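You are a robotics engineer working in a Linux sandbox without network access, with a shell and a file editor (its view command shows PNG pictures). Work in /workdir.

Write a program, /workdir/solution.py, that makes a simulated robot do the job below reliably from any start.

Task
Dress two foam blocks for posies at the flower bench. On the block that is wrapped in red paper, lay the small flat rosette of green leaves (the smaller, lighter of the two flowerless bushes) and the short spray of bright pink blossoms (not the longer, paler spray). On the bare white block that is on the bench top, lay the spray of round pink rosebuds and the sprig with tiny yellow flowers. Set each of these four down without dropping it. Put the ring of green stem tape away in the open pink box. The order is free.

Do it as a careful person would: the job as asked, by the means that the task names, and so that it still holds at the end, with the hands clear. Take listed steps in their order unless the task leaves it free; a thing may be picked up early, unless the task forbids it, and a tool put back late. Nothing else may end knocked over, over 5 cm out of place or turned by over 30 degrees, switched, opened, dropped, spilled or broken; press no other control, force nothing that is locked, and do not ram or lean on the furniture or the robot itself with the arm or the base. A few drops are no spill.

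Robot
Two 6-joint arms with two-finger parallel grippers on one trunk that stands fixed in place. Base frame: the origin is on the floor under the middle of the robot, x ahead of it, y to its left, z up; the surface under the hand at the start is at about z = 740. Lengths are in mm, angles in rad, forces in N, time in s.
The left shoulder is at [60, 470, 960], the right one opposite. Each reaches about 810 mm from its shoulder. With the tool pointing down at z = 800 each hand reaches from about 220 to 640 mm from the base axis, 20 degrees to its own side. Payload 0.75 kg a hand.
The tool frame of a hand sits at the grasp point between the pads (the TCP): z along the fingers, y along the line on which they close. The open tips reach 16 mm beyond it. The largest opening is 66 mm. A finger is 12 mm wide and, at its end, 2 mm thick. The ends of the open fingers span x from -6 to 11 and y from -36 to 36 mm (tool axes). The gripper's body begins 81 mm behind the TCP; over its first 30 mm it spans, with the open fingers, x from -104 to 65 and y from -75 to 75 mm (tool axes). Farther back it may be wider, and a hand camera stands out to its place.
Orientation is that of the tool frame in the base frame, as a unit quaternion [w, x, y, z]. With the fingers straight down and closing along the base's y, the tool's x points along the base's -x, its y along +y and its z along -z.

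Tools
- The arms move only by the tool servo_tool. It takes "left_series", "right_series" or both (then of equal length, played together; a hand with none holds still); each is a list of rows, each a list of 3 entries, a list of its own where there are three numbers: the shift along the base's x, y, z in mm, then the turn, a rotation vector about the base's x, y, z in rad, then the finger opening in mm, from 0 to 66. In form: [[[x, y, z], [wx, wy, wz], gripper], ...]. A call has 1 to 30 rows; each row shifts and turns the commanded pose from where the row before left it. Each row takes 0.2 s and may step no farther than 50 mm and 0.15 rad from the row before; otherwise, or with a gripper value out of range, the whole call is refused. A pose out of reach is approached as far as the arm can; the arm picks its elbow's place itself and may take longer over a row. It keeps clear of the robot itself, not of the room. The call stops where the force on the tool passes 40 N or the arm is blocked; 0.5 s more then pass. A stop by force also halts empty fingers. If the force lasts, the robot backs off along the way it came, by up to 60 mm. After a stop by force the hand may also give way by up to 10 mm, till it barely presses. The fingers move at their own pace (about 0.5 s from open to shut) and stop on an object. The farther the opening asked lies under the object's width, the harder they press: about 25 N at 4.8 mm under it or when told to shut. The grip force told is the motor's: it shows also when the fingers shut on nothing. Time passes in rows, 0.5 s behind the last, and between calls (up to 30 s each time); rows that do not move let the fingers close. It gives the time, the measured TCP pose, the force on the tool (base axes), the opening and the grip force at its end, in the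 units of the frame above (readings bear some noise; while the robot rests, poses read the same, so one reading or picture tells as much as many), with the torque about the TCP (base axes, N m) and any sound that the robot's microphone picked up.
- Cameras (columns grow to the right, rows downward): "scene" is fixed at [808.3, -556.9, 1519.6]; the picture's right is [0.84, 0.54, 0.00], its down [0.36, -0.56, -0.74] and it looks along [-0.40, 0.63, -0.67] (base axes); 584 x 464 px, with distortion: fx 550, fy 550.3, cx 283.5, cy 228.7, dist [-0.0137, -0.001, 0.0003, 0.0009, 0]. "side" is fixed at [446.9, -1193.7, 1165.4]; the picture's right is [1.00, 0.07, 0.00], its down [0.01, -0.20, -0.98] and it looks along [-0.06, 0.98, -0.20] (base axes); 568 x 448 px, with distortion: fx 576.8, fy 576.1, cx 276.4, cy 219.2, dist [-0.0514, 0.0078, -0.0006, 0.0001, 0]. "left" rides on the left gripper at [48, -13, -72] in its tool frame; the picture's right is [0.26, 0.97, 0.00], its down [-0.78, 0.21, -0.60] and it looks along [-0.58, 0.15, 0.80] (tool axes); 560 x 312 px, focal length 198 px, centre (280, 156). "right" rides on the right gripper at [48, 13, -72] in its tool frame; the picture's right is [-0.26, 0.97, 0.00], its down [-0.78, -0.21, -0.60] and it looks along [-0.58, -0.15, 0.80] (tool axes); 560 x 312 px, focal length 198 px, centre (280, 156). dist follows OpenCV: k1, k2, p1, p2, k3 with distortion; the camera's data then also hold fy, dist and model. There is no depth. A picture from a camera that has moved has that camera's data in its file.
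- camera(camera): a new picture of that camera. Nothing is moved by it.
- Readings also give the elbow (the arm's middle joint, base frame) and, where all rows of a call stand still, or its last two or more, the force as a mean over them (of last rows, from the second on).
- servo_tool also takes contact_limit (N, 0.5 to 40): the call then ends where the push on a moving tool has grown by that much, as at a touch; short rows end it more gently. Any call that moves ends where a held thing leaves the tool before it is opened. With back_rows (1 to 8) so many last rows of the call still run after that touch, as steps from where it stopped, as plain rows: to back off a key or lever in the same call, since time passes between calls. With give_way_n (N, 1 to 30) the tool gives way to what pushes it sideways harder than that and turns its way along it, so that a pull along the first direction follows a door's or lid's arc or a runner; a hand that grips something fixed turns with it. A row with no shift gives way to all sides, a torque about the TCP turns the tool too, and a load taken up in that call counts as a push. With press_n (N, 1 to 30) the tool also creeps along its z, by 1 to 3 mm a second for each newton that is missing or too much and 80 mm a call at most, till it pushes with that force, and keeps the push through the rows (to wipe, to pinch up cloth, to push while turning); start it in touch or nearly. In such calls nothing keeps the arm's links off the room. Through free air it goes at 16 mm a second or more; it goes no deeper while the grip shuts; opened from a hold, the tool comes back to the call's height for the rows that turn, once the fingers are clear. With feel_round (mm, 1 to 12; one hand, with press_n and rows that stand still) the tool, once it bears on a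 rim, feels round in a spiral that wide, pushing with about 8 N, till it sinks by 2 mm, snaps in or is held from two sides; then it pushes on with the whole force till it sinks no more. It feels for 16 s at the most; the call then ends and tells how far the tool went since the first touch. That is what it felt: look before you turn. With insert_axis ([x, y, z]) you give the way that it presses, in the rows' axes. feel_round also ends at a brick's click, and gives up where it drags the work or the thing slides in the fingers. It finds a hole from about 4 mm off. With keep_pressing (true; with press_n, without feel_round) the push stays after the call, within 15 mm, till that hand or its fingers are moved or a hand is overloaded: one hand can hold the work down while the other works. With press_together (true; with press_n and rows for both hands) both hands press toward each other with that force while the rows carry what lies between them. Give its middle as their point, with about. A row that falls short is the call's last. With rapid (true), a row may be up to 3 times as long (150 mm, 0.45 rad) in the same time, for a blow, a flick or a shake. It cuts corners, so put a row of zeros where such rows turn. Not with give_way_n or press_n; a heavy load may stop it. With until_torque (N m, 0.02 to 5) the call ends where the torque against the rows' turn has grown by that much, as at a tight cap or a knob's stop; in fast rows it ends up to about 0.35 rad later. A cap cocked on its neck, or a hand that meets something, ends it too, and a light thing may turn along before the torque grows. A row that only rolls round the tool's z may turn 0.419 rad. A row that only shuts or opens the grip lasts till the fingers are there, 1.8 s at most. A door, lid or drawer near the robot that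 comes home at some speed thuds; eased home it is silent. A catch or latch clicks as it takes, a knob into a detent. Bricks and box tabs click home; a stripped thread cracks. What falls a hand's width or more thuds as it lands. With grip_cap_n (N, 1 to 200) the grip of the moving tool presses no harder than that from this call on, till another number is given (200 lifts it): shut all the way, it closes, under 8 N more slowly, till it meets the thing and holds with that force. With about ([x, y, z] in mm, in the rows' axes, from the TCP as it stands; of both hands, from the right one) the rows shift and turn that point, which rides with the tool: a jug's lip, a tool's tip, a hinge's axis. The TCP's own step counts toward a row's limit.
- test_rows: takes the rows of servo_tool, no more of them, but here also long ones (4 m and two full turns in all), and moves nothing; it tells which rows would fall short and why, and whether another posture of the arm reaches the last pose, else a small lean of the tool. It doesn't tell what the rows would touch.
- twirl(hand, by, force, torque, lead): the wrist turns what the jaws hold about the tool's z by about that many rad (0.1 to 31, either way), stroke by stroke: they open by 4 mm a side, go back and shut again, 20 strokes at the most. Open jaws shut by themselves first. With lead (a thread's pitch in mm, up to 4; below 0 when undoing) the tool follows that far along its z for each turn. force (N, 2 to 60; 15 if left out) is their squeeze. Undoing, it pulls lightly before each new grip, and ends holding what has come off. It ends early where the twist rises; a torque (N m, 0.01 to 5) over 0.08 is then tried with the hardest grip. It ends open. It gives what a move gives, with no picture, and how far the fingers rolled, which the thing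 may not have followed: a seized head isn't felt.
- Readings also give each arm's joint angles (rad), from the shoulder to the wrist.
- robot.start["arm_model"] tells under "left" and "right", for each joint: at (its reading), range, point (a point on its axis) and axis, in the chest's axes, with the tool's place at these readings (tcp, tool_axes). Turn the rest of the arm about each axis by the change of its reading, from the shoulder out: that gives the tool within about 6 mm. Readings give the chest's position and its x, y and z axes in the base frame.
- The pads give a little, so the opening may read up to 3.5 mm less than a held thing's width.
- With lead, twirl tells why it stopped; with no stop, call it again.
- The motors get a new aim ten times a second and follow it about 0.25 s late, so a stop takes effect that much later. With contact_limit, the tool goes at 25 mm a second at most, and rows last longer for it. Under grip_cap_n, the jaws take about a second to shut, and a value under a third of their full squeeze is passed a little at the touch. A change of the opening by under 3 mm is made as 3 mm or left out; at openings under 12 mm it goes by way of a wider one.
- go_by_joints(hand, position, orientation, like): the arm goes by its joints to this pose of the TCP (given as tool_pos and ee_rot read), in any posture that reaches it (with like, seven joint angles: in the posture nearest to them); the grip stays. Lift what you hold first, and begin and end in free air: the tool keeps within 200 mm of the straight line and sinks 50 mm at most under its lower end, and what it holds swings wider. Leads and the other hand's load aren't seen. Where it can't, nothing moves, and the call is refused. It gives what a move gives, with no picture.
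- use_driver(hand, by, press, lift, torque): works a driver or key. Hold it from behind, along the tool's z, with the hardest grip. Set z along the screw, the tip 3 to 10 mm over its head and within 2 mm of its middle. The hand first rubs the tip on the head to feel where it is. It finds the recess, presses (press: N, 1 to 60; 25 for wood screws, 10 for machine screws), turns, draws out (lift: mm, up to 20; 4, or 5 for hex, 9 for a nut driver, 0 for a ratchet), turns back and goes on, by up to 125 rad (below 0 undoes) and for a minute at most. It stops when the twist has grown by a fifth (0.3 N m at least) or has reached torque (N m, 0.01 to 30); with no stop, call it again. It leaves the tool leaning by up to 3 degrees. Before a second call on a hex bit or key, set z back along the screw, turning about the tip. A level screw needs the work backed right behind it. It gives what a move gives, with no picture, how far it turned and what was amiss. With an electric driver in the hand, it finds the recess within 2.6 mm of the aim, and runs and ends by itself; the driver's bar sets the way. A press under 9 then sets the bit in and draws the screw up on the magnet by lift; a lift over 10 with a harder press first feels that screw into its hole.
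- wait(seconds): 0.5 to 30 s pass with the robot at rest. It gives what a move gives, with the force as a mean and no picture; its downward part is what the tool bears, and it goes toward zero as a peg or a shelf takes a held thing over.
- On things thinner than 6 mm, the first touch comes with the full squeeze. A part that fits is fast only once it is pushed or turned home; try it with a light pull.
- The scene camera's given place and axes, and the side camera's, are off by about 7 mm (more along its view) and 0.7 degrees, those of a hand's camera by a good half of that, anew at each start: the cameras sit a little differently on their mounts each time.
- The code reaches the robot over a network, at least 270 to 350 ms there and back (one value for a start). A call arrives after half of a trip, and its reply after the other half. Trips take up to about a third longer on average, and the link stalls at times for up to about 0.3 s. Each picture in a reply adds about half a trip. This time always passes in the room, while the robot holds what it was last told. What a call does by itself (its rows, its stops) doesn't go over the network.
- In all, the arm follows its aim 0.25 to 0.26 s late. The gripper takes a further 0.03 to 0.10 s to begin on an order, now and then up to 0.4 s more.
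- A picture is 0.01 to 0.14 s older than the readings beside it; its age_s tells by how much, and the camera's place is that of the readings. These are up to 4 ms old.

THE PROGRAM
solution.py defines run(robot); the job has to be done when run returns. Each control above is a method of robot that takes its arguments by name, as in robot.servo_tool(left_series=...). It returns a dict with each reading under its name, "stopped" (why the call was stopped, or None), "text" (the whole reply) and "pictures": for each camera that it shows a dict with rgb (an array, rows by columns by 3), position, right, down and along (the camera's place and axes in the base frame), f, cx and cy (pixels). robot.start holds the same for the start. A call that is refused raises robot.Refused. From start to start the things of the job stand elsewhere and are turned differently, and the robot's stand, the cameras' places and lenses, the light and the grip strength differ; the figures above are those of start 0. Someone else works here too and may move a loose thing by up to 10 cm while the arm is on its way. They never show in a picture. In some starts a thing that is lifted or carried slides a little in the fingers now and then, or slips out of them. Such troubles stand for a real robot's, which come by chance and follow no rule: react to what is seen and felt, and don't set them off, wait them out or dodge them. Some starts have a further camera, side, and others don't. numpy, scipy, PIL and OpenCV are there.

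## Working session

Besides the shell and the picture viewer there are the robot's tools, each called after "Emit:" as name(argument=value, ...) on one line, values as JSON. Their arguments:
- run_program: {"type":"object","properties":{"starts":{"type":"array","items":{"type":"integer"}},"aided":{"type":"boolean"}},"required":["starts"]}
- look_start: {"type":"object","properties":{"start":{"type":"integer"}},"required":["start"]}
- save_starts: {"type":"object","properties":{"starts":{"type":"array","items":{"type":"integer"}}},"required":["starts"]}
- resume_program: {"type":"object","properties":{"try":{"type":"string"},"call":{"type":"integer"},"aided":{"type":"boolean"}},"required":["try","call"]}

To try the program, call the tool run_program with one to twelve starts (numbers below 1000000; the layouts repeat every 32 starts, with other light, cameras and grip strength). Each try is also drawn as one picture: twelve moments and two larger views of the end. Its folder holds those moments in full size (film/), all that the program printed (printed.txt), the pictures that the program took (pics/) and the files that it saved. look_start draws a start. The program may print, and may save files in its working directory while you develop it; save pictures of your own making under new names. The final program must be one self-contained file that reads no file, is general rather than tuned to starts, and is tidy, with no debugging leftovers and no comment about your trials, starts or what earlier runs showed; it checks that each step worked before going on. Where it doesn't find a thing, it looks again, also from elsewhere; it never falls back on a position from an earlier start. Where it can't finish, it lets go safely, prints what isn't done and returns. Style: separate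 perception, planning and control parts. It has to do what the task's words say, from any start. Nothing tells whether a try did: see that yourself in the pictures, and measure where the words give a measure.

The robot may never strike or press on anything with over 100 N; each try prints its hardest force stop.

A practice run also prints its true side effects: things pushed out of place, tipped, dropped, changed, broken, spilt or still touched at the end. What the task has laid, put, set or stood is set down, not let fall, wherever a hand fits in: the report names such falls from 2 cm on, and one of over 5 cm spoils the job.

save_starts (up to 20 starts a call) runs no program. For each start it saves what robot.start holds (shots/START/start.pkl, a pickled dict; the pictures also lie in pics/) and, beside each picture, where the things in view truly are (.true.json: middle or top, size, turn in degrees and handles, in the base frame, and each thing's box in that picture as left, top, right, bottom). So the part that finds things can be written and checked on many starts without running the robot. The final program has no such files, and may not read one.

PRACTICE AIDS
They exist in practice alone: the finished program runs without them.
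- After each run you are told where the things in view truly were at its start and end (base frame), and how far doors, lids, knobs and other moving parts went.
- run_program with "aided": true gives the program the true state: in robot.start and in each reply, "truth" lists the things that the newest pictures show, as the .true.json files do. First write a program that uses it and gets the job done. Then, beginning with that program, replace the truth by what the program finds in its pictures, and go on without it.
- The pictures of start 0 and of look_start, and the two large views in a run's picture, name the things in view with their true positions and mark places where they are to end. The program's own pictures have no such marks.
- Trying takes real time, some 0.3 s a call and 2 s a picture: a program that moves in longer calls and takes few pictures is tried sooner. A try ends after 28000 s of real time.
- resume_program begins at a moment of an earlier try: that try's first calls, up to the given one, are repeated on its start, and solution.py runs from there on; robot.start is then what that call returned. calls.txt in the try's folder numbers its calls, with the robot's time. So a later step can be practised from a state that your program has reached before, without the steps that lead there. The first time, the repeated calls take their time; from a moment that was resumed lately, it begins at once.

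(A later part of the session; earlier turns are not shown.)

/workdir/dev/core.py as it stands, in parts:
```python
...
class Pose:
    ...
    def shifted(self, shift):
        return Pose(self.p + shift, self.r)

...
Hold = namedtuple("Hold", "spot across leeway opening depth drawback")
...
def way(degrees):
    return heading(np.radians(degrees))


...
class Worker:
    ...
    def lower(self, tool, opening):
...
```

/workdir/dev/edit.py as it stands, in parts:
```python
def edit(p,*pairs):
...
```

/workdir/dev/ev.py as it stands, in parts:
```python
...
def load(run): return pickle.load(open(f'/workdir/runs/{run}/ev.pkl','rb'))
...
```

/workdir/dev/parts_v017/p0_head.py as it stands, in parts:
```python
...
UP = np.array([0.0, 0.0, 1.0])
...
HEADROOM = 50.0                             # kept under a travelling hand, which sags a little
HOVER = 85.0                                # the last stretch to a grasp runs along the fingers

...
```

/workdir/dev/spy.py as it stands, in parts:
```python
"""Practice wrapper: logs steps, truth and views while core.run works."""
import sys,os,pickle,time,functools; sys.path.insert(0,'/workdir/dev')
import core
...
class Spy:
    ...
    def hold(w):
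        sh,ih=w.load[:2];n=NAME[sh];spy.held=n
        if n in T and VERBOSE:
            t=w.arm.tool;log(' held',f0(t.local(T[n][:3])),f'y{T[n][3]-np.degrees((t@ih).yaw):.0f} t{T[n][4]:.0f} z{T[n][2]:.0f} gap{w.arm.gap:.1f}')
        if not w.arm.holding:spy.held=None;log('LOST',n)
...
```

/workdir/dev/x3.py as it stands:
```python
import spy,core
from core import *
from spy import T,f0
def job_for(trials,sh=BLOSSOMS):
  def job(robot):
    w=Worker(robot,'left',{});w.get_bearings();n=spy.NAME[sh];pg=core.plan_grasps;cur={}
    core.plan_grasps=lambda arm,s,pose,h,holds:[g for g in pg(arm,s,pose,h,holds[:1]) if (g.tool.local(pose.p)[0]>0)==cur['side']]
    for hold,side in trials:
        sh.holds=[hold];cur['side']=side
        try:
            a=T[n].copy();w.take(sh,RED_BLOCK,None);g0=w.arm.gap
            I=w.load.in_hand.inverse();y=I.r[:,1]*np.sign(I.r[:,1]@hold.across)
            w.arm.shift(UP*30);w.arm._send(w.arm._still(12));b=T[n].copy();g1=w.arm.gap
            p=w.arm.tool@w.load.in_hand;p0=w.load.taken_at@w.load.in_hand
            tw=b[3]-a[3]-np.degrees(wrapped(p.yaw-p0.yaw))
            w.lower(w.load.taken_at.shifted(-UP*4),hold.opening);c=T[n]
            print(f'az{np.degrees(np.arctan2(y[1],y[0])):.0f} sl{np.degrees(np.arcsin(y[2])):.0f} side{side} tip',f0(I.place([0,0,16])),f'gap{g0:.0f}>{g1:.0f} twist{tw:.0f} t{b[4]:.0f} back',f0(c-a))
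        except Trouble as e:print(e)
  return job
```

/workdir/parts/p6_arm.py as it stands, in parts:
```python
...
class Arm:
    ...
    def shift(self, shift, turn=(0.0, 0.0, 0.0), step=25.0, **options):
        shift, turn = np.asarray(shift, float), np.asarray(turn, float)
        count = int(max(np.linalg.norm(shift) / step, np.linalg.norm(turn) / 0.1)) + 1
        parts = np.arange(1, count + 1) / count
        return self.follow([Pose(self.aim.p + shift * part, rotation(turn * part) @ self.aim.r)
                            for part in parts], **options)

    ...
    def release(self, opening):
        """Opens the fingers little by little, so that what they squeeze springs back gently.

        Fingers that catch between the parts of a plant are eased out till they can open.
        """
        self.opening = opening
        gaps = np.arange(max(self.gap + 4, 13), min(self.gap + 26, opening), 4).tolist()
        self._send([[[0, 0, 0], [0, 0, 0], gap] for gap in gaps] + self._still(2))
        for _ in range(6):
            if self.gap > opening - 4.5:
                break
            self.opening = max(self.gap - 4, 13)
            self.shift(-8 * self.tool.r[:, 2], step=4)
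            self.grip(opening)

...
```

View /workdir/view/m0.png

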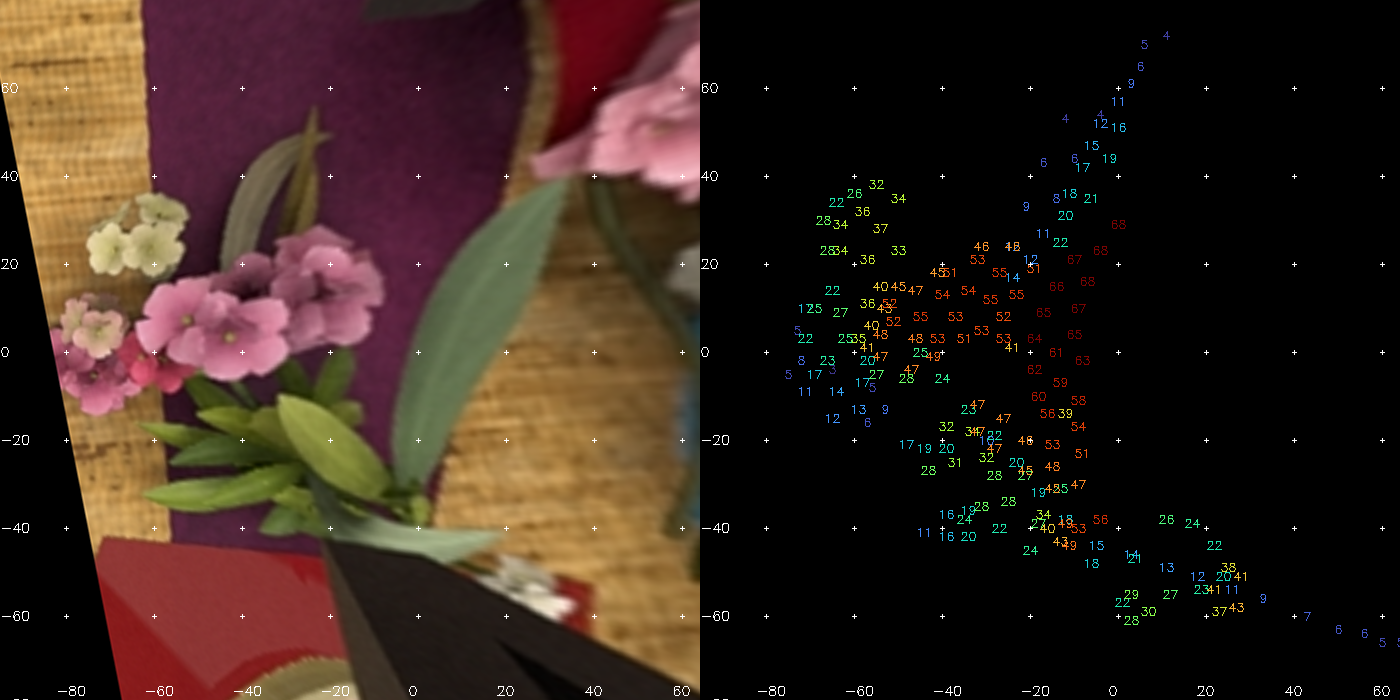

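```bash
cd /workdir; cat > /tmp/ed.py <<'E'
import sys; sys.path.insert(0,'/workdir/dev')
from edit import edit
edit('parts/p6_arm.py',
('''        Fingers that catch between the parts of a plant are eased out till they can open.
        """
        self.opening = opening
''','''        The arm stops pushing first, or it would sink as the fingers open. Fingers that catch
        between the parts of a plant are eased out till they can open.
        """
        self.shift(UP * SLACK_WAY, rest=0)
        self.opening = opening
'''),
('if self.gap > opening - 4.5:','if self.gap > opening - 3.0:'))
edit('parts/p0_head.py',
('''HOVER = 85.0 ''','''SLACK_WAY = 11.0                            # friction holds an arm still while its aim turns back
HOVER = 85.0 '''))
edit('dev/x3.py',("w.lower(w.load.taken_at.shifted(-UP*4),hold.opening)","w.lower(w.load.taken_at.shifted(-UP*sink),hold.opening)"),("for hold,side in trials:","for hold,side,sink in trials:"),("side{side} tip","side{side} sink{sink} tip"),
("        except Trouble as e:print(e)","            if c[2]>800:break\n        except Trouble as e:print(e)"))
E
python3 /tmp/ed.py; sh dev/mk.sh; cat > solution.py <<'E'
import sys
sys.path.insert(0, '/workdir/dev')
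import spy
from x3 import *
def run(robot):
    H=lambda az,x,y,o=38,d=12:Hold((x,y,50),way(az),4.2,o,d,0)
    A,B,C=H(100,-38,11),H(100,-33,12),H(100,-43,9)
    spy.run(robot,job_for([(A,1,0),(A,0,0),(B,1,0),(B,0,0),(C,1,0),(C,0,0),(A,1,8),(A,0,8),(B,1,8),(B,0,8),(C,0,8),(C,1,8)]))
E
```

```text
(no output)
```

Emit:
run_program(starts=[18,22], aided=true)

```text
start 18: the program ran to its end; ended at 449 s after 212 calls; force stops 0; side effects: blossom is still touched; picture: runs/021_start18/film.png
truly, at the start (base frame, mm): light leafy bush middle [277.0, 283.0, 766.0], turned -90.0 degrees; wrapped foam block middle [301.0, 56.0, 761.0], turned 87.0 degrees; rosebud spray middle [401.0, 487.0, 756.0], turned 176.0 degrees; foam block middle [448.0, 239.0, 763.0], turned 89.0 degrees; mimosa sprig middle [590.0, 68.0, 759.0], turned -91.0 degrees; bright blossom spray middle [735.0, 269.0, 766.0], turned -90.0 degrees; green stem tape middle [353.0, -88.0, 746.0], turned 2.0 degrees; gift box middle [408.0, -232.0, 788.0], turned -8.0 degrees; black paper offcut middle [607.0, -97.0, 744.0], its own corners [[533.0, -40.0, 756.0], [550.0, -155.0, 751.0], [675.0, -179.0, 741.0], [669.0, -15.0, 740.0]], 100% lying open; short maroon offcut middle [636.0, -109.0, 742.0], its own corners [[595.0, -81.0, 742.0], [580.0, -156.0, 748.0], [691.0, -184.0, 741.0], [678.0, -15.0, 740.0]], 100% lying open; gold wrapping sheet middle [587.0, -273.0, 747.0], its own corners [[499.0, -201.0, 750.0], [515.0, -362.0, 740.0], [674.0, -348.0, 740.0], [660.0, -184.0, 740.0]], 100% lying open
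truly, at the end (base frame, mm): light leafy bush middle [277.0, 283.0, 766.0], turned -90.0 degrees; wrapped foam block middle [301.0, 56.0, 761.0], turned 87.0 degrees; rosebud spray middle [401.0, 487.0, 756.0], turned 176.0 degrees; foam block middle [448.0, 239.0, 763.0], turned 89.0 degrees; mimosa sprig middle [590.0, 68.0, 759.0], turned -91.0 degrees; bright blossom spray middle [703.0, 332.0, 869.0], turned -73.0 degrees; green stem tape middle [353.0, -88.0, 746.0], turned 2.0 degrees; gift box middle [408.0, -232.0, 788.0], turned -8.0 degrees; pale blossom spray middle [821.0, 203.0, 771.0], turned -106.0 degrees; foam crumb middle [614.0, 449.0, 741.0], turned -40.0 degrees; lily stem middle [806.0, 156.0, 800.0], turned -111.0 degrees; peony bud stem middle [845.0, 328.0, 780.0], turned -94.0 degrees; white rose spray middle [869.0, 192.0, 841.0], turned -105.0 degrees; red wrapping square middle [727.0, 125.0, 740.0], its own corners [[672.0, 206.0, 740.0], [619.0, 78.0, 740.0], [791.0, 35.0, 740.0], [824.0, 181.0, 740.0]], 100% lying open; narrow tape roll middle [736.0, 120.0, 747.0], turned -91.0 degrees; free end of the tape middle [741.0, 120.0, 747.0], its own corners [[698.0, 142.0, 741.0], [698.0, 142.0, 752.0], [694.0, 108.0, 753.0], [694.0, 108.0, 741.0]], 34% lying open
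az102 sl-1 side1 sink0 tip -31,13,40 gap9>8 twist-10 t7 back 2,4,0,-4,0
az102 sl1 side0 sink0 tip -35,14,30 gap13>13 twist15 t7 back -7,24,0,20,0
az100 sl-1 side1 sink0 tip -27,14,37 gap10>10 twist0 t7 back -6,0,0,1,0
az97 sl1 side0 sink0 tip -26,14,37 gap11>8 twist-10 t7 back 2,14,0,7,0
az101 sl-0 side1 sink0 tip -35,13,35 gap9>6 twist-2 t12 back 2,22,0,2,0
az102 sl-1 side0 sink0 tip -37,12,34 gap9>8 twist4 t10 back -10,17,0,7,0
az100 sl-0 side1 sink8 tip -30,15,37 gap8>6 twist-18 t25 back -15,-18,102,-16,2

start 22: the program ran to its end; ended at 315 s after 110 calls; force stops 0; side effects: none; picture: runs/021_start22/film.png
truly, at the start (base frame, mm): light leafy bush middle [277.0, 283.0, 766.0], turned -90.0 degrees; wrapped foam block middle [391.0, 81.0, 761.0], turned 74.0 degrees; rosebud spray middle [491.0, 530.0, 756.0], turned -129.0 degrees; foam block middle [439.0, 255.0, 763.0], turned 0.0 degrees; mimosa sprig middle [590.0, 68.0, 759.0], turned -91.0 degrees; bright blossom spray middle [735.0, 269.0, 766.0], turned -90.0 degrees; green stem tape middle [326.0, -109.0, 746.0], turned 74.0 degrees; gift box middle [391.0, -284.0, 788.0], turned 120.0 degrees
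truly, at the end (base frame, mm): light leafy bush middle [277.0, 283.0, 766.0], turned -90.0 degrees; wrapped foam block middle [391.0, 81.0, 761.0], turned 74.0 degrees; rosebud spray middle [491.0, 530.0, 756.0], turned -129.0 degrees; foam block middle [439.0, 255.0, 763.0], turned 0.0 degrees; mimosa sprig middle [590.0, 68.0, 759.0], turned -91.0 degrees; bright blossom spray middle [708.0, 230.0, 766.0], turned 164.0 degrees; green stem tape middle [326.0, -109.0, 746.0], turned 74.0 degrees; gift box middle [391.0, -284.0, 788.0], turned 120.0 degrees; lily stem middle [818.0, 161.0, 805.0], turned -87.0 degrees; pale blossom spray middle [821.0, 213.0, 773.0], turned -101.0 degrees; red wrapping square middle [727.0, 123.0, 740.0], its own corners [[677.0, 207.0, 740.0], [618.0, 82.0, 740.0], [787.0, 31.0, 740.0], [828.0, 174.0, 740.0]], 100% lying open; narrow tape roll middle [736.0, 118.0, 747.0], turned -93.0 degrees; free end of the tape middle [741.0, 117.0, 747.0], its own corners [[700.0, 142.0, 741.0], [700.0, 142.0, 752.0], [694.0, 108.0, 753.0], [694.0, 108.0, 741.0]], 34% lying open; white rose spray middle [875.0, 199.0, 841.0], turned -107.0 degrees; peony bud stem middle [828.0, 324.0, 780.0], turned -88.0 degrees; dark leafy bush middle [885.0, 243.0, 793.0], turned -89.0 degrees
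truly, parts that move: ribbon drawer slides from 0 (shut) to 300 (open) mm: 0 at the start, 0 to 0 on the way, 0 at the end
the fingers missed the blossom spray
the fingers missed the blossom spray
the blossom spray is out of reach
the blossom spray is out of reach
the blossom spray is out of reach
the blossom spray is out of reach
the blossom spray is out of reach
the blossom spray is out of reach
the blossom spray is out of reach
the blossom spray is out of reach
the blossom spray is out of reach
the blossom spray is out of reach
```

```bash
cd /workdir; ls; ls dev parts; wc -l parts/*; cat parts/p0* parts/p1* parts/p2*
```

```text
dev
parts
pics
runs
shots
solution.py
start0
view
dev:
__pycache__
clean.py
clouds1.pkl
collect.py
colstat.py
core.py
ds
ds.py
e1.py
e10.py
e11.py
e2.py
e3.py
e4.py
e5.py
e6.py
e7.py
e8.py
e9.py
edit.py
ev.py
extra.py
fitm.py
h2.py
h3.py
h4.py
h5.py
held.pkl
jumps.py
lg.sh
lib0.py
lib1.py
mk.sh
mkshapes.py
mock.py
mont.py
mvs.py
parts_v016
parts_v017
prep.py
sfm.py
show.py
spy.py
t1.py
t10.py
t2.py
t3.py
t4.py
t5.py
t6.py
t7.py
t8.py
t9.py
tab.py
top.py
trial.py
x1.py
x2.py
x3.py

parts:
p0_head.py
p1_geometry.py
p2_camera.py
p3_colours.py
p4a_points.py
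p4b_shapes.py
p5_plan.py
p6_arm.py
p7_job.py
   34 parts/p0_head.py
  144 parts/p1_geometry.py
  184 parts/p2_camera.py
  216 parts/p3_colours.py
  108 parts/p4a_points.py
  104 parts/p4b_shapes.py
  306 parts/p5_plan.py
  171 parts/p6_arm.py
  332 parts/p7_job.py
 1599 total
from collections import defaultdict, namedtuple
from copy import copy

import cv2
import numpy as np
from scipy.ndimage import maximum_filter1d, uniform_filter1d
from scipy.optimize import least_squares
from scipy.spatial.distance import cdist
from scipy.spatial.transform import Rotation

BENCH_Z = 740.0
BOX_FLOOR, BLOCK_TOP = BENCH_Z + 4, BENCH_Z + 43
UP = np.array([0.0, 0.0, 1.0])
TIP = 16.0          # the fingertips reach this far beyond the tool's origin
WIDE_OPEN = 66.0
STAND_FRONT, STAND_TOP = 190.0, 825.0       # the slab on which the arms are mounted
LOOK_HEIGHT = 885.0                         # the tool clears all things on the bench from here up
HEADROOM = 50.0                             # kept under a travelling hand, which sags a little
SLACK_WAY = 11.0                            # friction holds an arm still while its aim turns back
HOVER = 85.0                                # the last stretch to a grasp runs along the fingers

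# The underside of the gripper's body and of its cameras, in the tool's frame.
BODY_POINTS = np.array([[x, y, z] for x, half, z in [(65, 35, -62), (30, 75, -80), (-30, 75, -80),
                                                     (-65, 25, -81), (-104, 25, -85)]
                        for y in np.linspace(-half, half, 5)])


def finger_outline(gap, side):
    """Corners of one finger, in the tool's frame."""
    rows = [(TIP, -6, 6, 0, 2.5), (-40, -24, 22, 3, 24), (-62, -30, 30, 4, 26)]
    return np.array([[x, side * (gap / 2 + y), z] for z, x0, x1, y0, y1 in rows
                     for x in (x0, x1) for y in (y0, y1)], float)


# ======================================================================================
# Geometry and kinematics
# ======================================================================================

def unit(v):
    v = np.asarray(v, float)
    return v / np.linalg.norm(v, axis=-1, keepdims=True)


def rotation(vector):
    return cv2.Rodrigues(np.asarray(vector, float))[0]


def turn_between(r_from, r_to):
    return Rotation.from_matrix(r_to @ r_from.T).as_rotvec()


def yawed(angle):
    return rotation([0.0, 0.0, angle])


def heading(angle):
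    return np.array([np.cos(angle), np.sin(angle), 0.0])


def wrapped(angle):
    return (angle + np.pi) % (2 * np.pi) - np.pi


def signed_angle(u, v, axis):
    return np.arctan2(axis @ np.cross(u, v), u @ v - (u @ axis) * (v @ axis))


def nearest_rotation(matrix):
    u, _, vt = np.linalg.svd(matrix)
    return u @ vt


class Pose:
    """A frame: the columns of `r` are its axes, `p` is its origin."""

    def __init__(self, p, r=None):
        self.p = np.array(p, float)
        self.r = np.eye(3) if r is None else np.array(r, float)

    def __matmul__(self, other):
        return Pose(self.place(other.p), self.r @ other.r)

    def inverse(self):
        return Pose(-self.r.T @ self.p, self.r.T)

    def place(self, points):
        return np.asarray(points) @ self.r.T + self.p

    def local(self, points):
        return (np.asarray(points) - self.p) @ self.r

    def shifted(self, shift):
        return Pose(self.p + shift, self.r)

    def is_near(self, other, distance, angle):
        return (np.linalg.norm(self.p - other.p) < distance
                and np.trace(self.r.T @ other.r) > 1 + 2 * np.cos(angle))

    @property
    def yaw(self):
        return np.arctan2(self.r[1, 0] - self.r[0, 1], self.r[0, 0] + self.r[1, 1])


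def tool_axes(yaw, lean=0.0, lean_toward=0.0):
    """Fingers down with the camera facing `yaw`, then leant so that they point outward."""
    down = np.diag([-1.0, 1.0, -1.0])
    return rotation(heading(lean_toward - np.pi / 2) * lean) @ yawed(yaw) @ down


class Kinematics:
    """One arm (base, shoulder, elbow and a spherical wrist), from the robot's own model."""

    JOINTS = [0, 1, 3, 4, 5, 6]

    def __init__(self, start, hand):
        model = start["arm_model"][hand]
        chest = np.array(start["chest position"])
        self.at = np.array(model["at"])[self.JOINTS]
        self.limits = np.array(model["range"])[self.JOINTS]
        self.points = np.array(model["point"])[self.JOINTS] + chest
        self.axes = unit(np.array(model["axis"])[self.JOINTS])
        self.home = Pose(model["tcp"] + chest, nearest_rotation(np.array(model["tool_axes"]).T))
        self.shoulder, elbow, wrist = self.points[[1, 2, 4]]
        self.upper_arm = np.linalg.norm(elbow - self.shoulder)
        self.forearm = np.linalg.norm(wrist - elbow)
        self.wrist_in_tool = self.home.local(wrist)
        self.home_angles = self._arm_angles(wrist)

    def _arm_angles(self, wrist):
        d = wrist - self.shoulder
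        a, b, c = self.upper_arm, self.forearm, np.linalg.norm(d)
        if not abs(a - b) < c < a + b:
            return None
        rise = np.arcsin(d[2] / c) + np.arccos((a * a + c * c - b * b) / (2 * a * c))
        bend = np.arccos((a * a + b * b - c * c) / (2 * a * b))
        return np.array([np.sign(self.axes[0, 2]) * np.arctan2(d[1], d[0]), -rise, -bend])

    def _turn(self, joint, angle):
        return rotation(self.axes[joint] * (angle - self.at[joint]))

    def forward(self, q):
        r, p = np.eye(3), np.zeros(3)
        for joint, point in enumerate(self.points):
            turn = self._turn(joint, q[joint])
            r, p = r @ turn, r @ (point - turn @ point) + p
        return Pose(p, r) @ self.home

    def inverse(self, pose):
        """Joint angles with the elbow up and the wrist bent down; None if too far away."""
        angles = self._arm_angles(pose.place(self.wrist_in_tool))
        if angles is None:
            return None
        q = np.r_[self.at[:3] + angles - self.home_angles, 0.0, 0.0, 0.0]
        arm = self._turn(0, q[0]) @ self._turn(1, q[1]) @ self._turn(2, q[2])
        wrist = arm.T @ pose.r @ self.home.r.T
        roll, pitch, spin = self.axes[3:]
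        q[4] = np.arccos(np.clip(roll @ wrist @ spin, -1, 1))
        q[3] = self.at[3] + signed_angle(self._turn(4, q[4]) @ spin, wrist @ spin, roll)
        rest = (self._turn(3, q[3]) @ self._turn(4, q[4])).T @ wrist
        q[5] = self.at[5] + signed_angle(pitch, rest @ pitch, spin)
        return wrapped(q)

    def slack(self, q):
        """How far (rad) a posture is from the limits, a straight elbow and a straight wrist."""
        if q is None:
            return -1.0
        to_limits = min((q - self.limits[:, 0]).min(), (self.limits[:, 1] - q).min())
        return min(to_limits, (q[2] - 0.3) / 2, q[4] - 0.15, 1.7 - abs(q[3]))

    def raised(self, q, lift):
        """The tool's pose when the shoulder alone lifts it, which is always within reach."""
        reach = np.linalg.norm((self.forward(q).p - self.shoulder)[:2])
        return self.forward(q - np.eye(6)[1] * lift / reach)

    def bearing(self, point):
        return np.arctan2(point[1] - self.shoulder[1], point[0] - self.shoulder[0])


# ======================================================================================
# Perception: hand-camera views and their calibration against the bench top
# ======================================================================================

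class View:
    """A hand-camera picture; `pose` is the camera's frame (right, down, along)."""

    def __init__(self, picture, joints, gap):
        self.rgb = np.ascontiguousarray(picture["rgb"])
        self.focal = picture["f"]
        self.centre = np.array([picture["cx"], picture["cy"]]) - 0.5
        self.joints, self.gap = joints, gap
        self.pose = self.tool = self.clear = None
        self.maps = {}

    def project(self, points, pose=None):
        local = (pose or self.pose).local(points)
        return self.centre + self.focal * local[..., :2] / np.maximum(local[..., 2:], 1e-3)

    def rays(self, pixels, pose=None):
        flat = (pixels - self.centre) / self.focal
        return np.concatenate([flat, np.ones_like(flat[..., :1])], -1) @ (pose or self.pose).r.T

    def on_level(self, pixels, z, pose=None):
        eye, rays = (pose or self.pose).p, self.rays(pixels, pose)
        return eye + rays * (z - eye[2]) / np.minimum(rays[..., 2:], -1e-3)

    def mask_fingers(self):
        """Marks the pixels that the hand's own fingers leave clear."""
        left, right = (self.outline_of(self.tool.place(finger_outline(self.gap, side)))
                       for side in (-1, 1))
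        self.clear, self.maps = ~(left | right), {}

    def outline_of(self, corners):
        """The pixels that show a convex body, with a margin."""
        inside = np.zeros(self.rgb.shape[:2], np.uint8)
        if self.pose.local(corners)[:, 2].max() > 0:
            hull = cv2.convexHull(np.clip(self.project(corners), -3000, 3000).astype(np.int32))
            cv2.fillConvexPoly(inside, hull, 1)
        return cv2.dilate(inside, np.ones((7, 7), np.uint8)) > 0

    def covered_by(self, points, radius):
        """The pixels that show what lies within `radius` mm of these points."""
        covered = np.zeros(self.clear.shape, np.uint8)
        for pixel, depth in zip(self.project(points), self.pose.local(points)[:, 2]):
            if depth > 15:
                size = int(radius * self.focal / depth)
                cv2.circle(covered, np.int32(pixel).tolist(), size, 1, -1)
        return covered > 0

    def without(self, hidden):
        """The same view, with some more pixels taken as hidden."""
        view = copy(self)
        view.clear, view.maps = self.clear & ~hidden, {}
        return view


class Calibration:
    """The joints' zero errors and the camera's mounting error of one arm.

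    They are found from marks on the bench top, which must fall on the same spot in all views.
    """

    SPREAD = np.r_[1e-4, 0.015, 0.015, [0.05] * 3, [2.5] * 3, [0.006] * 3, 1.0]
    PATCH, GRAIN = 280.0, 1.0

    def __init__(self, kinematics, start, hand):
        self.kinematics = kinematics
        picture = start["pictures"][hand]
        axes = np.array([picture["right"], picture["down"], picture["along"]]).T
        self.mount = kinematics.home.inverse() @ Pose(picture["position"], nearest_rotation(axes))
        self.errors = np.zeros(len(self.SPREAD))
        self.views, self.marks, self.pairs = [], [], []
        self.doubt = np.inf

    @property
    def joint_errors(self):
        return self.errors[:6]

    def tool(self, joints, errors=None):
        """The true tool frame, in a frame in which the bench top lies at BENCH_Z."""
        errors = self.errors if errors is None else errors
        return self.kinematics.forward(joints + errors[:6]).shifted(UP * errors[12])

    def joints_for(self, tool):
        q = self.kinematics.inverse(tool.shifted(-UP * self.errors[12]))
        return None if q is None else q - self.joint_errors

    def camera_in_tool(self, errors=None):
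        errors = self.errors if errors is None else errors
        return Pose(self.mount.p + errors[6:9], rotation(errors[9:12]) @ self.mount.r)

    def locate(self, view):
        view.tool = self.tool(view.joints)
        view.pose = view.tool @ self.camera_in_tool()
        view.mask_fingers()

    def _find_marks(self, view):
        """Features of the picture as seen from straight above: (pixels, descriptors)."""
        ticks = np.arange(-self.PATCH, self.PATCH, self.GRAIN)
        corner = view.pose.p[:2] + 80 * view.pose.r[:2, 2] - self.PATCH
        x, y = np.meshgrid(ticks + self.PATCH + corner[0], ticks + self.PATCH + corner[1])
        ground = np.stack([x, y, np.full_like(x, BENCH_Z)], -1)
        pixels = view.project(ground).astype(np.float32)
        grey = cv2.cvtColor(view.rgb, cv2.COLOR_RGB2GRAY)
        grey = (255 * (grey / 255.0) ** 0.7).astype(np.uint8)
        flat = cv2.remap(grey, pixels, None, cv2.INTER_CUBIC)
        usable = cv2.remap(view.clear.astype(np.uint8), pixels, None, cv2.INTER_NEAREST)
        usable[np.linalg.norm(ground - view.pose.p, axis=-1) > 420] = 0
        sift = cv2.SIFT_create(2500, contrastThreshold=0.012)
        found = sift.detect(flat, cv2.erode(usable, np.ones((11, 11), np.uint8)))
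        found = list({mark.pt: mark for mark in found}.values())
        if len(found) < 20:
            return np.zeros((0, 2)), np.zeros((0, 128), np.float32)
        for mark in found:
            mark.angle = 0
        found, descriptors = sift.compute(flat, found)
        spots = np.array([mark.pt for mark in found]) * self.GRAIN + corner
        return view.project(np.c_[spots, np.full(len(spots), BENCH_Z)]), descriptors

    def _match(self, i, j, reach):
        """Marks common to two views that lie within `reach` mm and agree with a plane."""
        (pixels_i, looks_i), (pixels_j, looks_j) = self.marks[i], self.marks[j]
        if min(len(pixels_i), len(pixels_j)) < 20:
            return None
        spots_i = self.views[i].on_level(pixels_i, BENCH_Z)[:, :2]
        spots_j = self.views[j].on_level(pixels_j, BENCH_Z)[:, :2]
        unlike = (looks_i ** 2).sum(1)[:, None] + (looks_j ** 2).sum(1) - 2 * looks_i @ looks_j.T
        unlike[cdist(spots_i, spots_j) > reach] = 600.0 ** 2
        best = unlike.argmin(1)
        first, second = np.partition(unlike, 1, axis=1)[:, :2].T
        mutual = unlike.argmin(0)[best] == np.arange(len(best))
        good = np.flatnonzero((first < 0.6 * second) & (first < 260.0 ** 2) & mutual)
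        if len(good) < 12:
            return None
        _, planar = cv2.findHomography(spots_i[good], spots_j[best[good]], cv2.RANSAC, 1.5)
        if planar is None or planar.sum() < 12:
            return None
        good = good[planar[:, 0] > 0]
        good = good[np.linspace(0, len(good) - 1, min(len(good), 40)).astype(int)]
        return i, j, pixels_i[good], pixels_j[best[good]]

    def _misfit(self, errors):
        mount = self.camera_in_tool(errors)
        poses = [self.tool(view.joints, errors) @ mount for view in self.views]
        parts = [errors / self.SPREAD * 0.7]
        for i, j, pixels_i, pixels_j in self.pairs:
            spots = self.views[i].on_level(pixels_i, BENCH_Z, poses[i])
            parts.append((self.views[j].project(spots, poses[j]) - pixels_j).ravel())
        return np.concatenate(parts)

    def _solve(self):
        count = len(self.SPREAD)

        def loss_of(scale):
            def misfit(errors):
                values = self._misfit(errors)
                pixels = values[count:]
                values[count:] = np.sign(pixels) * scale * np.sqrt(np.log1p((pixels / scale) ** 2))
                return values
            return misfit

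        for scale in (8.0, 0.8) if self.doubt > 1 else (0.8,):
            self.errors = least_squares(loss_of(scale), self.errors, x_scale=self.SPREAD,
                                        max_nfev=30).x
        self.doubt = np.median(np.abs(self._misfit(self.errors)[count:]))

    def start_from(self, views):
        """Calibrates anew from a set of overlapping views; tells whether they agree."""
        self.views, self.doubt = list(views), np.inf
        for reach in (90.0, 8.0):
            for view in self.views:
                self.locate(view)
            self.marks = [self._find_marks(view) for view in self.views]
            pairs = [self._match(i, j, reach) for i in range(len(views)) for j in range(i)]
            self.pairs = [pair for pair in pairs if pair]
            if len(self.pairs) < 4:
                return False
            self._solve()
        for view in self.views:
            self.locate(view)
        return self.doubt < 0.6
```

```bash
cd /workdir; cat parts/p3*
```

```text
# ======================================================================================
# Perception: colours, and fitting a known shape to what the views show
# ======================================================================================

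COLOURS = {     # ranges of hue (degrees), saturation and brightness
    "leaf": ((58, 102), (0.47, 2), (0.14, 2)),
    "foliage": ((60, 108), (0.36, 2), (0.14, 2)),
    "sage": ((78, 128), (0.15, 0.46), (0.33, 0.8)),
    "tape": ((86, 122), (0.16, 0.46), (0.2, 0.8)),
    "card": ((22, 70), (0.08, 0.4), (0.3, 2)),
    "lime": ((55, 78), (0.58, 2), (0.48, 2)),
    "yellow": ((39, 56), (0.72, 2), (0.36, 2)),
    "pink": ((-42, -9), (0.22, 0.6), (0.46, 2)),
    "rose": ((-26, -8), (0.5, 2), (0.4, 2)),
    "blush": ((-8, 22), (0.17, 0.42), (0.48, 2)),
    "red": ((-17, 16), (0.24, 2), (0.16, 2)),
    "cream": ((22, 62), (0.12, 0.4), (0.42, 2)),
    "white": ((-999, 999), (-1, 0.16), (0.51, 2)),
    "pale": ((-999, 999), (-1, 0.15), (0.25, 2)),
}
SOFTNESS = (8.0, 0.12, 0.1)
CHANCE = 0.25       # the agreement that speaks neither for nor against a pose
DOUBT = 0.5         # counts against what is seen in few views, as so many more views of chance


def colour_match(view, colour):
    """From 0 to 1 for each pixel: whether it has this colour."""
    if "hsv" not in view.maps:
        hsv = cv2.cvtColor(cv2.GaussianBlur(view.rgb.astype(np.float32) / 255, (0, 0), 0.6),
                           cv2.COLOR_RGB2HSV)
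        hsv[..., 0] = (hsv[..., 0] + 90) % 360 - 90
        view.maps["hsv"] = hsv
    match = 1.0
    for values, (low, high), soft in zip(cv2.split(view.maps["hsv"]), COLOURS[colour], SOFTNESS):
        match = match * np.clip(np.minimum(values - low, high - values) / soft + 0.5, 0, 1)
    return match


def colour_map(view, colour, blur):
    """Evidence of a colour ("-red": of any other) per pixel; zero where nothing is seen."""
    if (colour, blur) not in view.maps:
        match = colour_match(view, colour.lstrip("-"))
        evidence = -match if colour.startswith("-") else match - CHANCE
        view.maps[colour, blur] = cv2.GaussianBlur(evidence * view.clear, (0, 0), blur)
    return view.maps[colour, blur]


def sample(image, pixels):
    return cv2.remap(image, pixels.astype(np.float32), None, cv2.INTER_LINEAR)


def agreement(shape, view, places, turns, blur):
    """How well the shape matches a view at each of many poses."""
    turns = (view.pose.r.T @ turns).astype(np.float32)
    places = view.pose.local(places).astype(np.float32)
    total = 0.0
    for colour, points, weight in shape.marks:
        local = points @ turns.transpose(0, 2, 1) + places[:, None]
        pixels = local[..., :2] * (view.focal / np.maximum(local[..., 2:], 1.0)) + view.centre
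        total = total + weight * sample(colour_map(view, colour, blur), pixels).sum(1)
    return total


def apparent_size(shape, view, places, turns):
    """How large a plant looks at each of many poses; without it, fits shrink into dense foliage."""
    middles = places + turns @ shape.middle
    sights = np.einsum("ki,kij->kj", unit(middles - view.pose.p), turns)
    breadth = np.linalg.norm(sights @ shape.faces, axis=1)
    heights = np.maximum(view.pose.p[2] - np.r_[BENCH_Z + 45, middles[:, 2]], 40)
    return np.sqrt(breadth) * heights[0] / heights[1:]


def seen_share(shape, views, pose):
    """The share of the shape that lies in the clear part of a view, summed over the views."""
    return sum(weight * sample(np.float32(view.clear), view.project(pose.place(points))[None]).sum()
               for colour, points, weight in shape.marks if not colour.startswith("-")
               for view in views)


def likeness(shape, views, pose):
    """From 0 to 1: how much of the visible part of the shape has the right colours."""
    total = sum(agreement(shape, view, pose.p[None], pose.r[None], 0.7)[0] for view in views)
    return total / max(seen_share(shape, views, pose), 0.15) + CHANCE


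def sweep(shape, views, area, level, attitudes, turn_step=15, count=6, cell=5.0):
    """The most likely poses of a shape that lies at `level` within area = (corner, corner)."""
    rim = int(shape.radius / cell) + 2
    xs, ys = (np.arange(low - rim * cell, high + rim * cell, cell) for low, high in zip(*area))
    ground = np.stack(np.meshgrid(xs, ys, [0.0], indexing="ij"), -1)[:, :, 0]
    layers = {}

    def layer(colour, storey):
        if (colour, storey) not in layers:
            evidence, seen = 0.0, DOUBT
            for view in views:
                pixels = view.project(ground + UP * (level + 7 * storey))
                evidence = evidence + sample(colour_map(view, colour, 1.6), pixels)
                seen = seen + sample(np.float32(view.clear), pixels)
            layers[colour, storey] = evidence / seen
        return layers[colour, storey]

    width, depth = len(xs) - 2 * rim, len(ys) - 2 * rim
    found = []
    for attitude in attitudes:
        lift = shape.points[:, 2].min() - (shape.points @ attitude[2]).min()
        for yaw in np.radians(np.arange(0, 360 / shape.symmetry, turn_step)):
            turn = yawed(yaw) @ attitude
            score = np.zeros((width, depth), np.float32)
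            for colour, points, weight in shape.marks:
                cells = np.rint((points @ turn.T + UP * lift) / [cell, cell, 7]).astype(int)
                part = np.zeros_like(score)
                for i, j, storey in (cells + [rim, rim, 0]).tolist():
                    part += layer(colour, storey)[i:i + width, j:j + depth]
                score += weight * part
            i, j = np.unravel_index(score.argmax(), score.shape)
            found.append((score[i, j], Pose([xs[rim + i], ys[rim + j], level + lift], turn)))
    best = []
    for _, pose in sorted(found, key=lambda entry: -entry[0]):
        if len(best) < count and all(shape.distance(pose, other) > 15 for other in best):
            best.append(pose)
    return best


def refine(shape, views, pose, spread, pivot=None, stiffness=0.004):
    """The best pose near a given one, and its score.

    `spread` tells how far it may be off: x, y, z in mm, then turns about a pivot in degrees.
    """
    pivot = pose.place(shape.middle) if pivot is None else pivot
    scale = np.r_[spread[:3], np.radians(spread[3:])]
    random = np.random.default_rng(0)
    mean, root = np.zeros(6), np.eye(6)

    def poses_at(steps):
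        turns = Rotation.from_rotvec(steps[:, 3:] * scale[3:]).as_matrix()
        return pivot + steps[:, :3] * scale[:3] + turns @ (pose.p - pivot), turns @ pose.r

    def scores_at(steps, blur):
        poses = poses_at(steps)
        total = sum(agreement(shape, view, *poses, blur)
                    * (1 if shape.spread is FLAT else apparent_size(shape, view, *poses))
                    for view in views)
        return total - stiffness * (steps ** 2).sum(1)

    for blur in [1.6] * 5 + [0.7] * 9:
        steps = mean + random.standard_normal((160, 6)) @ root.T
        elite = steps[np.argsort(-scores_at(steps, blur))[:24]] - mean
        root = np.linalg.cholesky(0.7 * elite.T @ elite / len(elite) + 0.3 * root @ root.T)
        mean = mean + elite.mean(0)
    places, turns = poses_at(mean[None])
    return Pose(places[0], turns[0]), scores_at(mean[None], 0.7)[0]


Sighting = namedtuple("Sighting", "pose merit likeness seen")
FLAT, LYING, TUMBLED = (4, 4, 0.5, 0.1, 0.1, 7), (4, 4, 2, 5, 5, 7), (6, 6, 8, 14, 14, 10)
SLID = (6, 6, 0.1, 0.1, 0.1, 2)


def sighting(shape, views, pose, spread):
    pose, score = refine(shape, views, pose, spread)
    seen = seen_share(shape, views, pose)
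    return Sighting(pose, score / (seen + DOUBT), likeness(shape, views, pose), seen)


def best_of(fits):
    return max(fits, key=lambda fit: fit.merit)


def around(point, reach):
    return point[:2] - reach, point[:2] + reach


def all_sides(count=100):
    """Evenly spread attitudes in which a thing might lie after a tumble."""
    heights = 1 - (2 * np.arange(count) + 1) / count
    return [rotation(heading(2.4 * k) * np.arccos(z)) for k, z in enumerate(heights)]


def find(shape, views, area, guess=None):
    """The best fit of a thing that lies as guessed, or else in its usual way within the area."""
    raised = shape.spread is LYING and guess is not None and guess.p[2] > BENCH_Z + 15
    best = best_of(sighting(shape, views, pose, shape.spread)
                   for level in ((BENCH_Z, BLOCK_TOP) if raised else (BENCH_Z,))
                   for pose in sweep(shape, views, area, level, [np.eye(3)], count=4))
    if guess is not None:
        expected = sighting(shape, views, guess, shape.spread)
        if expected.merit > best.merit - 0.03:
            best = expected
    if shape.spread is LYING:
        leaning = sighting(shape, views, sighting(shape, views, best.pose, TUMBLED).pose, LYING)
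        if leaning.merit > best.merit + 0.02:
            best = leaning
    return best


def find_tumbled(shape, views, area):
    """Fits of a thing that may lie on any side, and on other things."""
    fits = [sighting(shape, views, pose, TUMBLED) for lift in (0, 22, 44)
            for pose in sweep(shape, views, area, BENCH_Z + lift, all_sides(), 20, count=12)]
    for count, spread in ((8, TUMBLED), (4, LYING)):
        fits.sort(key=lambda fit: -fit.merit)
        fits = [sighting(shape, views, fit.pose, spread) for fit in fits[:count]]
    return fits


def has_moved(shape, views, pose, usual=0.83):
    """Whether the views show that a thing is no longer at a pose where it had that likeness."""
    if seen_share(shape, views, pose) < 0.15:
        return False
    before, fit = likeness(shape, views, pose), sighting(shape, views, pose, SLID)
    if shape.distance(pose, fit.pose) < 9:
        return fit.likeness < 0.6 * usual
    return before < 0.72 * usual or fit.likeness > before + 0.12
```

```bash
cd /workdir; cat parts/p4b*; head -c 1500 parts/p4a*
```

```text
# Where the fingers close, the direction in which they close and how far (degrees) that may be
# off, how wide they open, how far the tips pass the spot, and what speaks against the hold.
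Hold = namedtuple("Hold", "spot across leeway opening depth drawback")


class Shape:
    """A rigid thing, as points in its own frame; z is up when it lies in its usual way.

    `trust` holds the likeness from which a fit is plausible, and from which it is certain.
    """

    def __init__(self, name, groups, weights, trust, holds=(), symmetry=1, size=None):
        self.name, self.holds = name, holds
        self.plausible, self.certain = trust
        self.symmetry, self.size = symmetry, size
        self.points = np.vstack([p for colour, p in groups.items() if not colour.startswith("-")])
        self.marks = [(colour, np.float32(groups[colour]), weight / len(groups[colour]))
                      for colour, weight in weights.items()]
        self.spread = LYING if symmetry == 1 and not size else FLAT
        self.middle = self.points.mean(0)
        extents, axes = np.linalg.eigh(np.cov(self.points.T) + 1e-6 * np.eye(3))
        self.faces = axes * np.sqrt(extents[0] / extents)
        self.radius = max(np.linalg.norm(p, axis=1).max() for p in groups.values())

    def distance(self, pose, other):
        """How far the shape's points move, on average, from one pose to another."""
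        twins = [Pose(other.p, other.r @ yawed(2 * np.pi * k / self.symmetry))
                 for k in range(self.symmetry)]
        return min(np.linalg.norm(pose.place(self.points) - twin.place(self.points), axis=1).mean()
                   for twin in twins)


def parsed(table):
    return {colour: np.array([point.split(",") for point in text.split()], float)
            for colour, text in table.items()}


def circle(radius, z, count=36):
    return np.array([heading(a) * radius + UP * z for a in np.arange(count) * 2 * np.pi / count])


def rectangle(half_x, half_y, z, count=8):
    corners = np.array([[half_x, half_y, z], [-half_x, half_y, z],
                        [-half_x, -half_y, z], [half_x, -half_y, z]], float)
    return np.vstack([np.linspace(a, b, count, endpoint=False)
                      for a, b in zip(corners, np.roll(corners, -1, 0))])


def way(degrees):
    return heading(np.radians(degrees))


ROSETTE = Shape("leaf rosette", parsed(ROSETTE_POINTS), {"foliage": 1.0}, (0.6, 0.93), [
    Hold((15, 47, 27), way(0), 15, 66, 15, 0.0),
    Hold((0, -8, 42), way(20), 15, 36, 14, 1.0)])
ROSEBUDS = Shape("rosebud spray", parsed(ROSEBUDS_POINTS),
                 {"leaf": 0.4, "lime": 0.15, "rose": 0.3, "blush": 0.15}, (0.42, 0.74), [
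    Hold((-48, -51, 20), way(160), 15, 66, 16, 0.0),
    Hold((4, 24, 12), way(139), 15, 50, 10, 0.5)])
MIMOSA = Shape("yellow sprig", parsed(MIMOSA_POINTS),
               {"lime": 0.5, "yellow": 0.45, "blush": 0.05}, (0.42, 0.76), [
    Hold((10, 55, 33), way(12), 20, 42, 13, 0.0)])
BLOSSOMS = Shape("blossom spray", parsed(BLOSSOMS_POINTS),
                 {"pink": 0.45, "leaf": 0.28, "sage": 0.17, "cream": 0.1}, (0.42, 0.73), [
    Hold((-47, 8, 50), way(84), 12, 42, 13, 0.0)])
PLANTS = (BLOSSOMS, ROSETTE, MIMOSA, ROSEBUDS)
RING = Shape("tape ring", {
    "tape": circle(43.5, 12), "card": circle(38.5, 12), "plain": circle(43.5, 0, 18),
    "-tape": np.vstack([circle(28, 12, 18), circle(56, 12, 18)]),
}, {"tape": 0.7, "card": 0.3, "-tape": 0.4}, (0.45, 0.55), [
    Hold(way(angle) * 41.5 + UP * 7, way(angle), 5, 28, 4, 0.0)
    for angle in range(0, 360, 24)], symmetry=36)
RED_BLOCK = Shape("red block", {
    "red": np.vstack([rectangle(60, 61, 41), rectangle(35, 35, 41, 3),
                      rectangle(60, 61, 6, 6)]) + [0, 8, 0],
    "white": np.linspace([-55, -69, 40], [55, -69, 40], 10),
    "-red": np.vstack([np.linspace([-55, -61, 41], [55, -61, 41], 10), rectangle(96, 104, 20, 5)]),
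}, {"red": 0.8, "white": 0.2, "-red": 0.6}, (0.5, 0.7), size=(128, 143, 41))
WHITE_BLOCK = Shape("white block", {
    "white": np.vstack([rectangle(56, 62, 46), rectangle(35, 35, 46, 3), rectangle(56, 62, 8, 6)]),
    "-white": np.vstack([rectangle(64, 70, 46, 5), rectangle(64, 70, 0, 5)]),
}, {"white": 1.0, "-white": 0.4}, (0.5, 0.7), symmetry=2, size=(119, 131, 46))
BOX = Shape("pink box", {
    "pale": np.vstack([rectangle(59, 59, 97), rectangle(35, 35, 97, 3)]),
    "pink": rectangle(65, 65, 97), "-pale": rectangle(70, 70, 97),
}, {"pale": 0.8, "pink": 0.2, "-pale": 0.5}, (0.5, 0.65), symmetry=4, size=(131, 131, 97))


def plant_points(poses, without=None):
    return np.vstack([np.zeros((0, 3))] + [poses[plant].place(plant.points) for plant in PLANTS
                                           if plant in poses and plant is not without])


def singled_out(shape, view, poses):
    """A view in which the other things count neither for nor against this one."""
    hidden = view.covered_by(plant_points(poses, shape), 13 if shape.size else 6)
    if shape.size:
        hidden &= colour_match(view, shape.marks[0][0]) < 0.5
    if shape in PLANTS and BOX in poses:
        corners = np.vstack([rectangle(80, 80, z, 1) for z in (0, 105)])
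        hidden |= view.outline_of(poses[BOX].place(corners))
    return view.without(hidden)


# ======================================================================================
# The things: what they look like and where they can be held
# ======================================================================================

# Points (x,y,z in mm) spread over each plant as it lies on a flat top, by colour.
ROSETTE_POINTS = {
    "foliage": """
        -47,8,36 -46,2,35 -45,-24,26 -43,-34,7 -43,-20,24 -43,8,36 -43,13,35 -43,15,4 -42,23,5
        -41,2,33 -41,9,5 -40,-25,23 -39,-18,21 -39,-3,33 -39,18,4 -37,12,33 -36,1,37 -35,-6,32
        -35,7,40 -34,-24,19 -33,-18,21 -31,-3,30 -31,5,37 -29,-9,29 -27,2,31 -26,-23,29 -24,-1,32
        -24,24,38 -23,-27,35 -23,-11,27 -23,-5,27 -21,-30,39 -21,-17,28 -21,16,36 -20,-25,28
        -19,-7,24 -19,0,27 -18,24,36 -17,-30,38 -17,13,32 -16,-27,33 -16,-22,26 -16,-14,26
        -16,19,32 -14,-2,23 -13,8,29 -12,-24,27 -11,-17,23 -10,-7,38 -10,22,32 -9,0,28 -9,15,28
        -8,-15,21 -7,-11,36 -7,10,25 -7,54,26 -5,-39,8 -5,32,33 -5,59,27 -4,3,36 -4,48,25 -4,64,27
        -3,-5,34 -3,26,30 -3,42,23 -2,-27,23 -2,39,37 0,-23,18 0,-13,31 0,17,36 0,22,42 0,54,27
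        1,-45,6 1,-33,17 1,4,41 1,27,46 1,49,28 1,60,27 2,-7,38 3,-40,9 3,-19,35 3,14,31 4,-1,38
        4,44,24 4,53,25 5,-48,6 5,-11,38 5,25,43 6,-17,38 6,-6,44 6,8,25 6,20,37 6,39,24 6,49,25
        8,-14,41 9,-43,6 9,-12,46 9,46,27 9,56,27 11,-8,50 11,13,29 12,-1,21 12,8,27 12,18,34
        12,34,22 13,41,24 13,60,27 14,47,26 14,54,28 15,-43,8 15,31,21 17,7,34 17,37,24 
```

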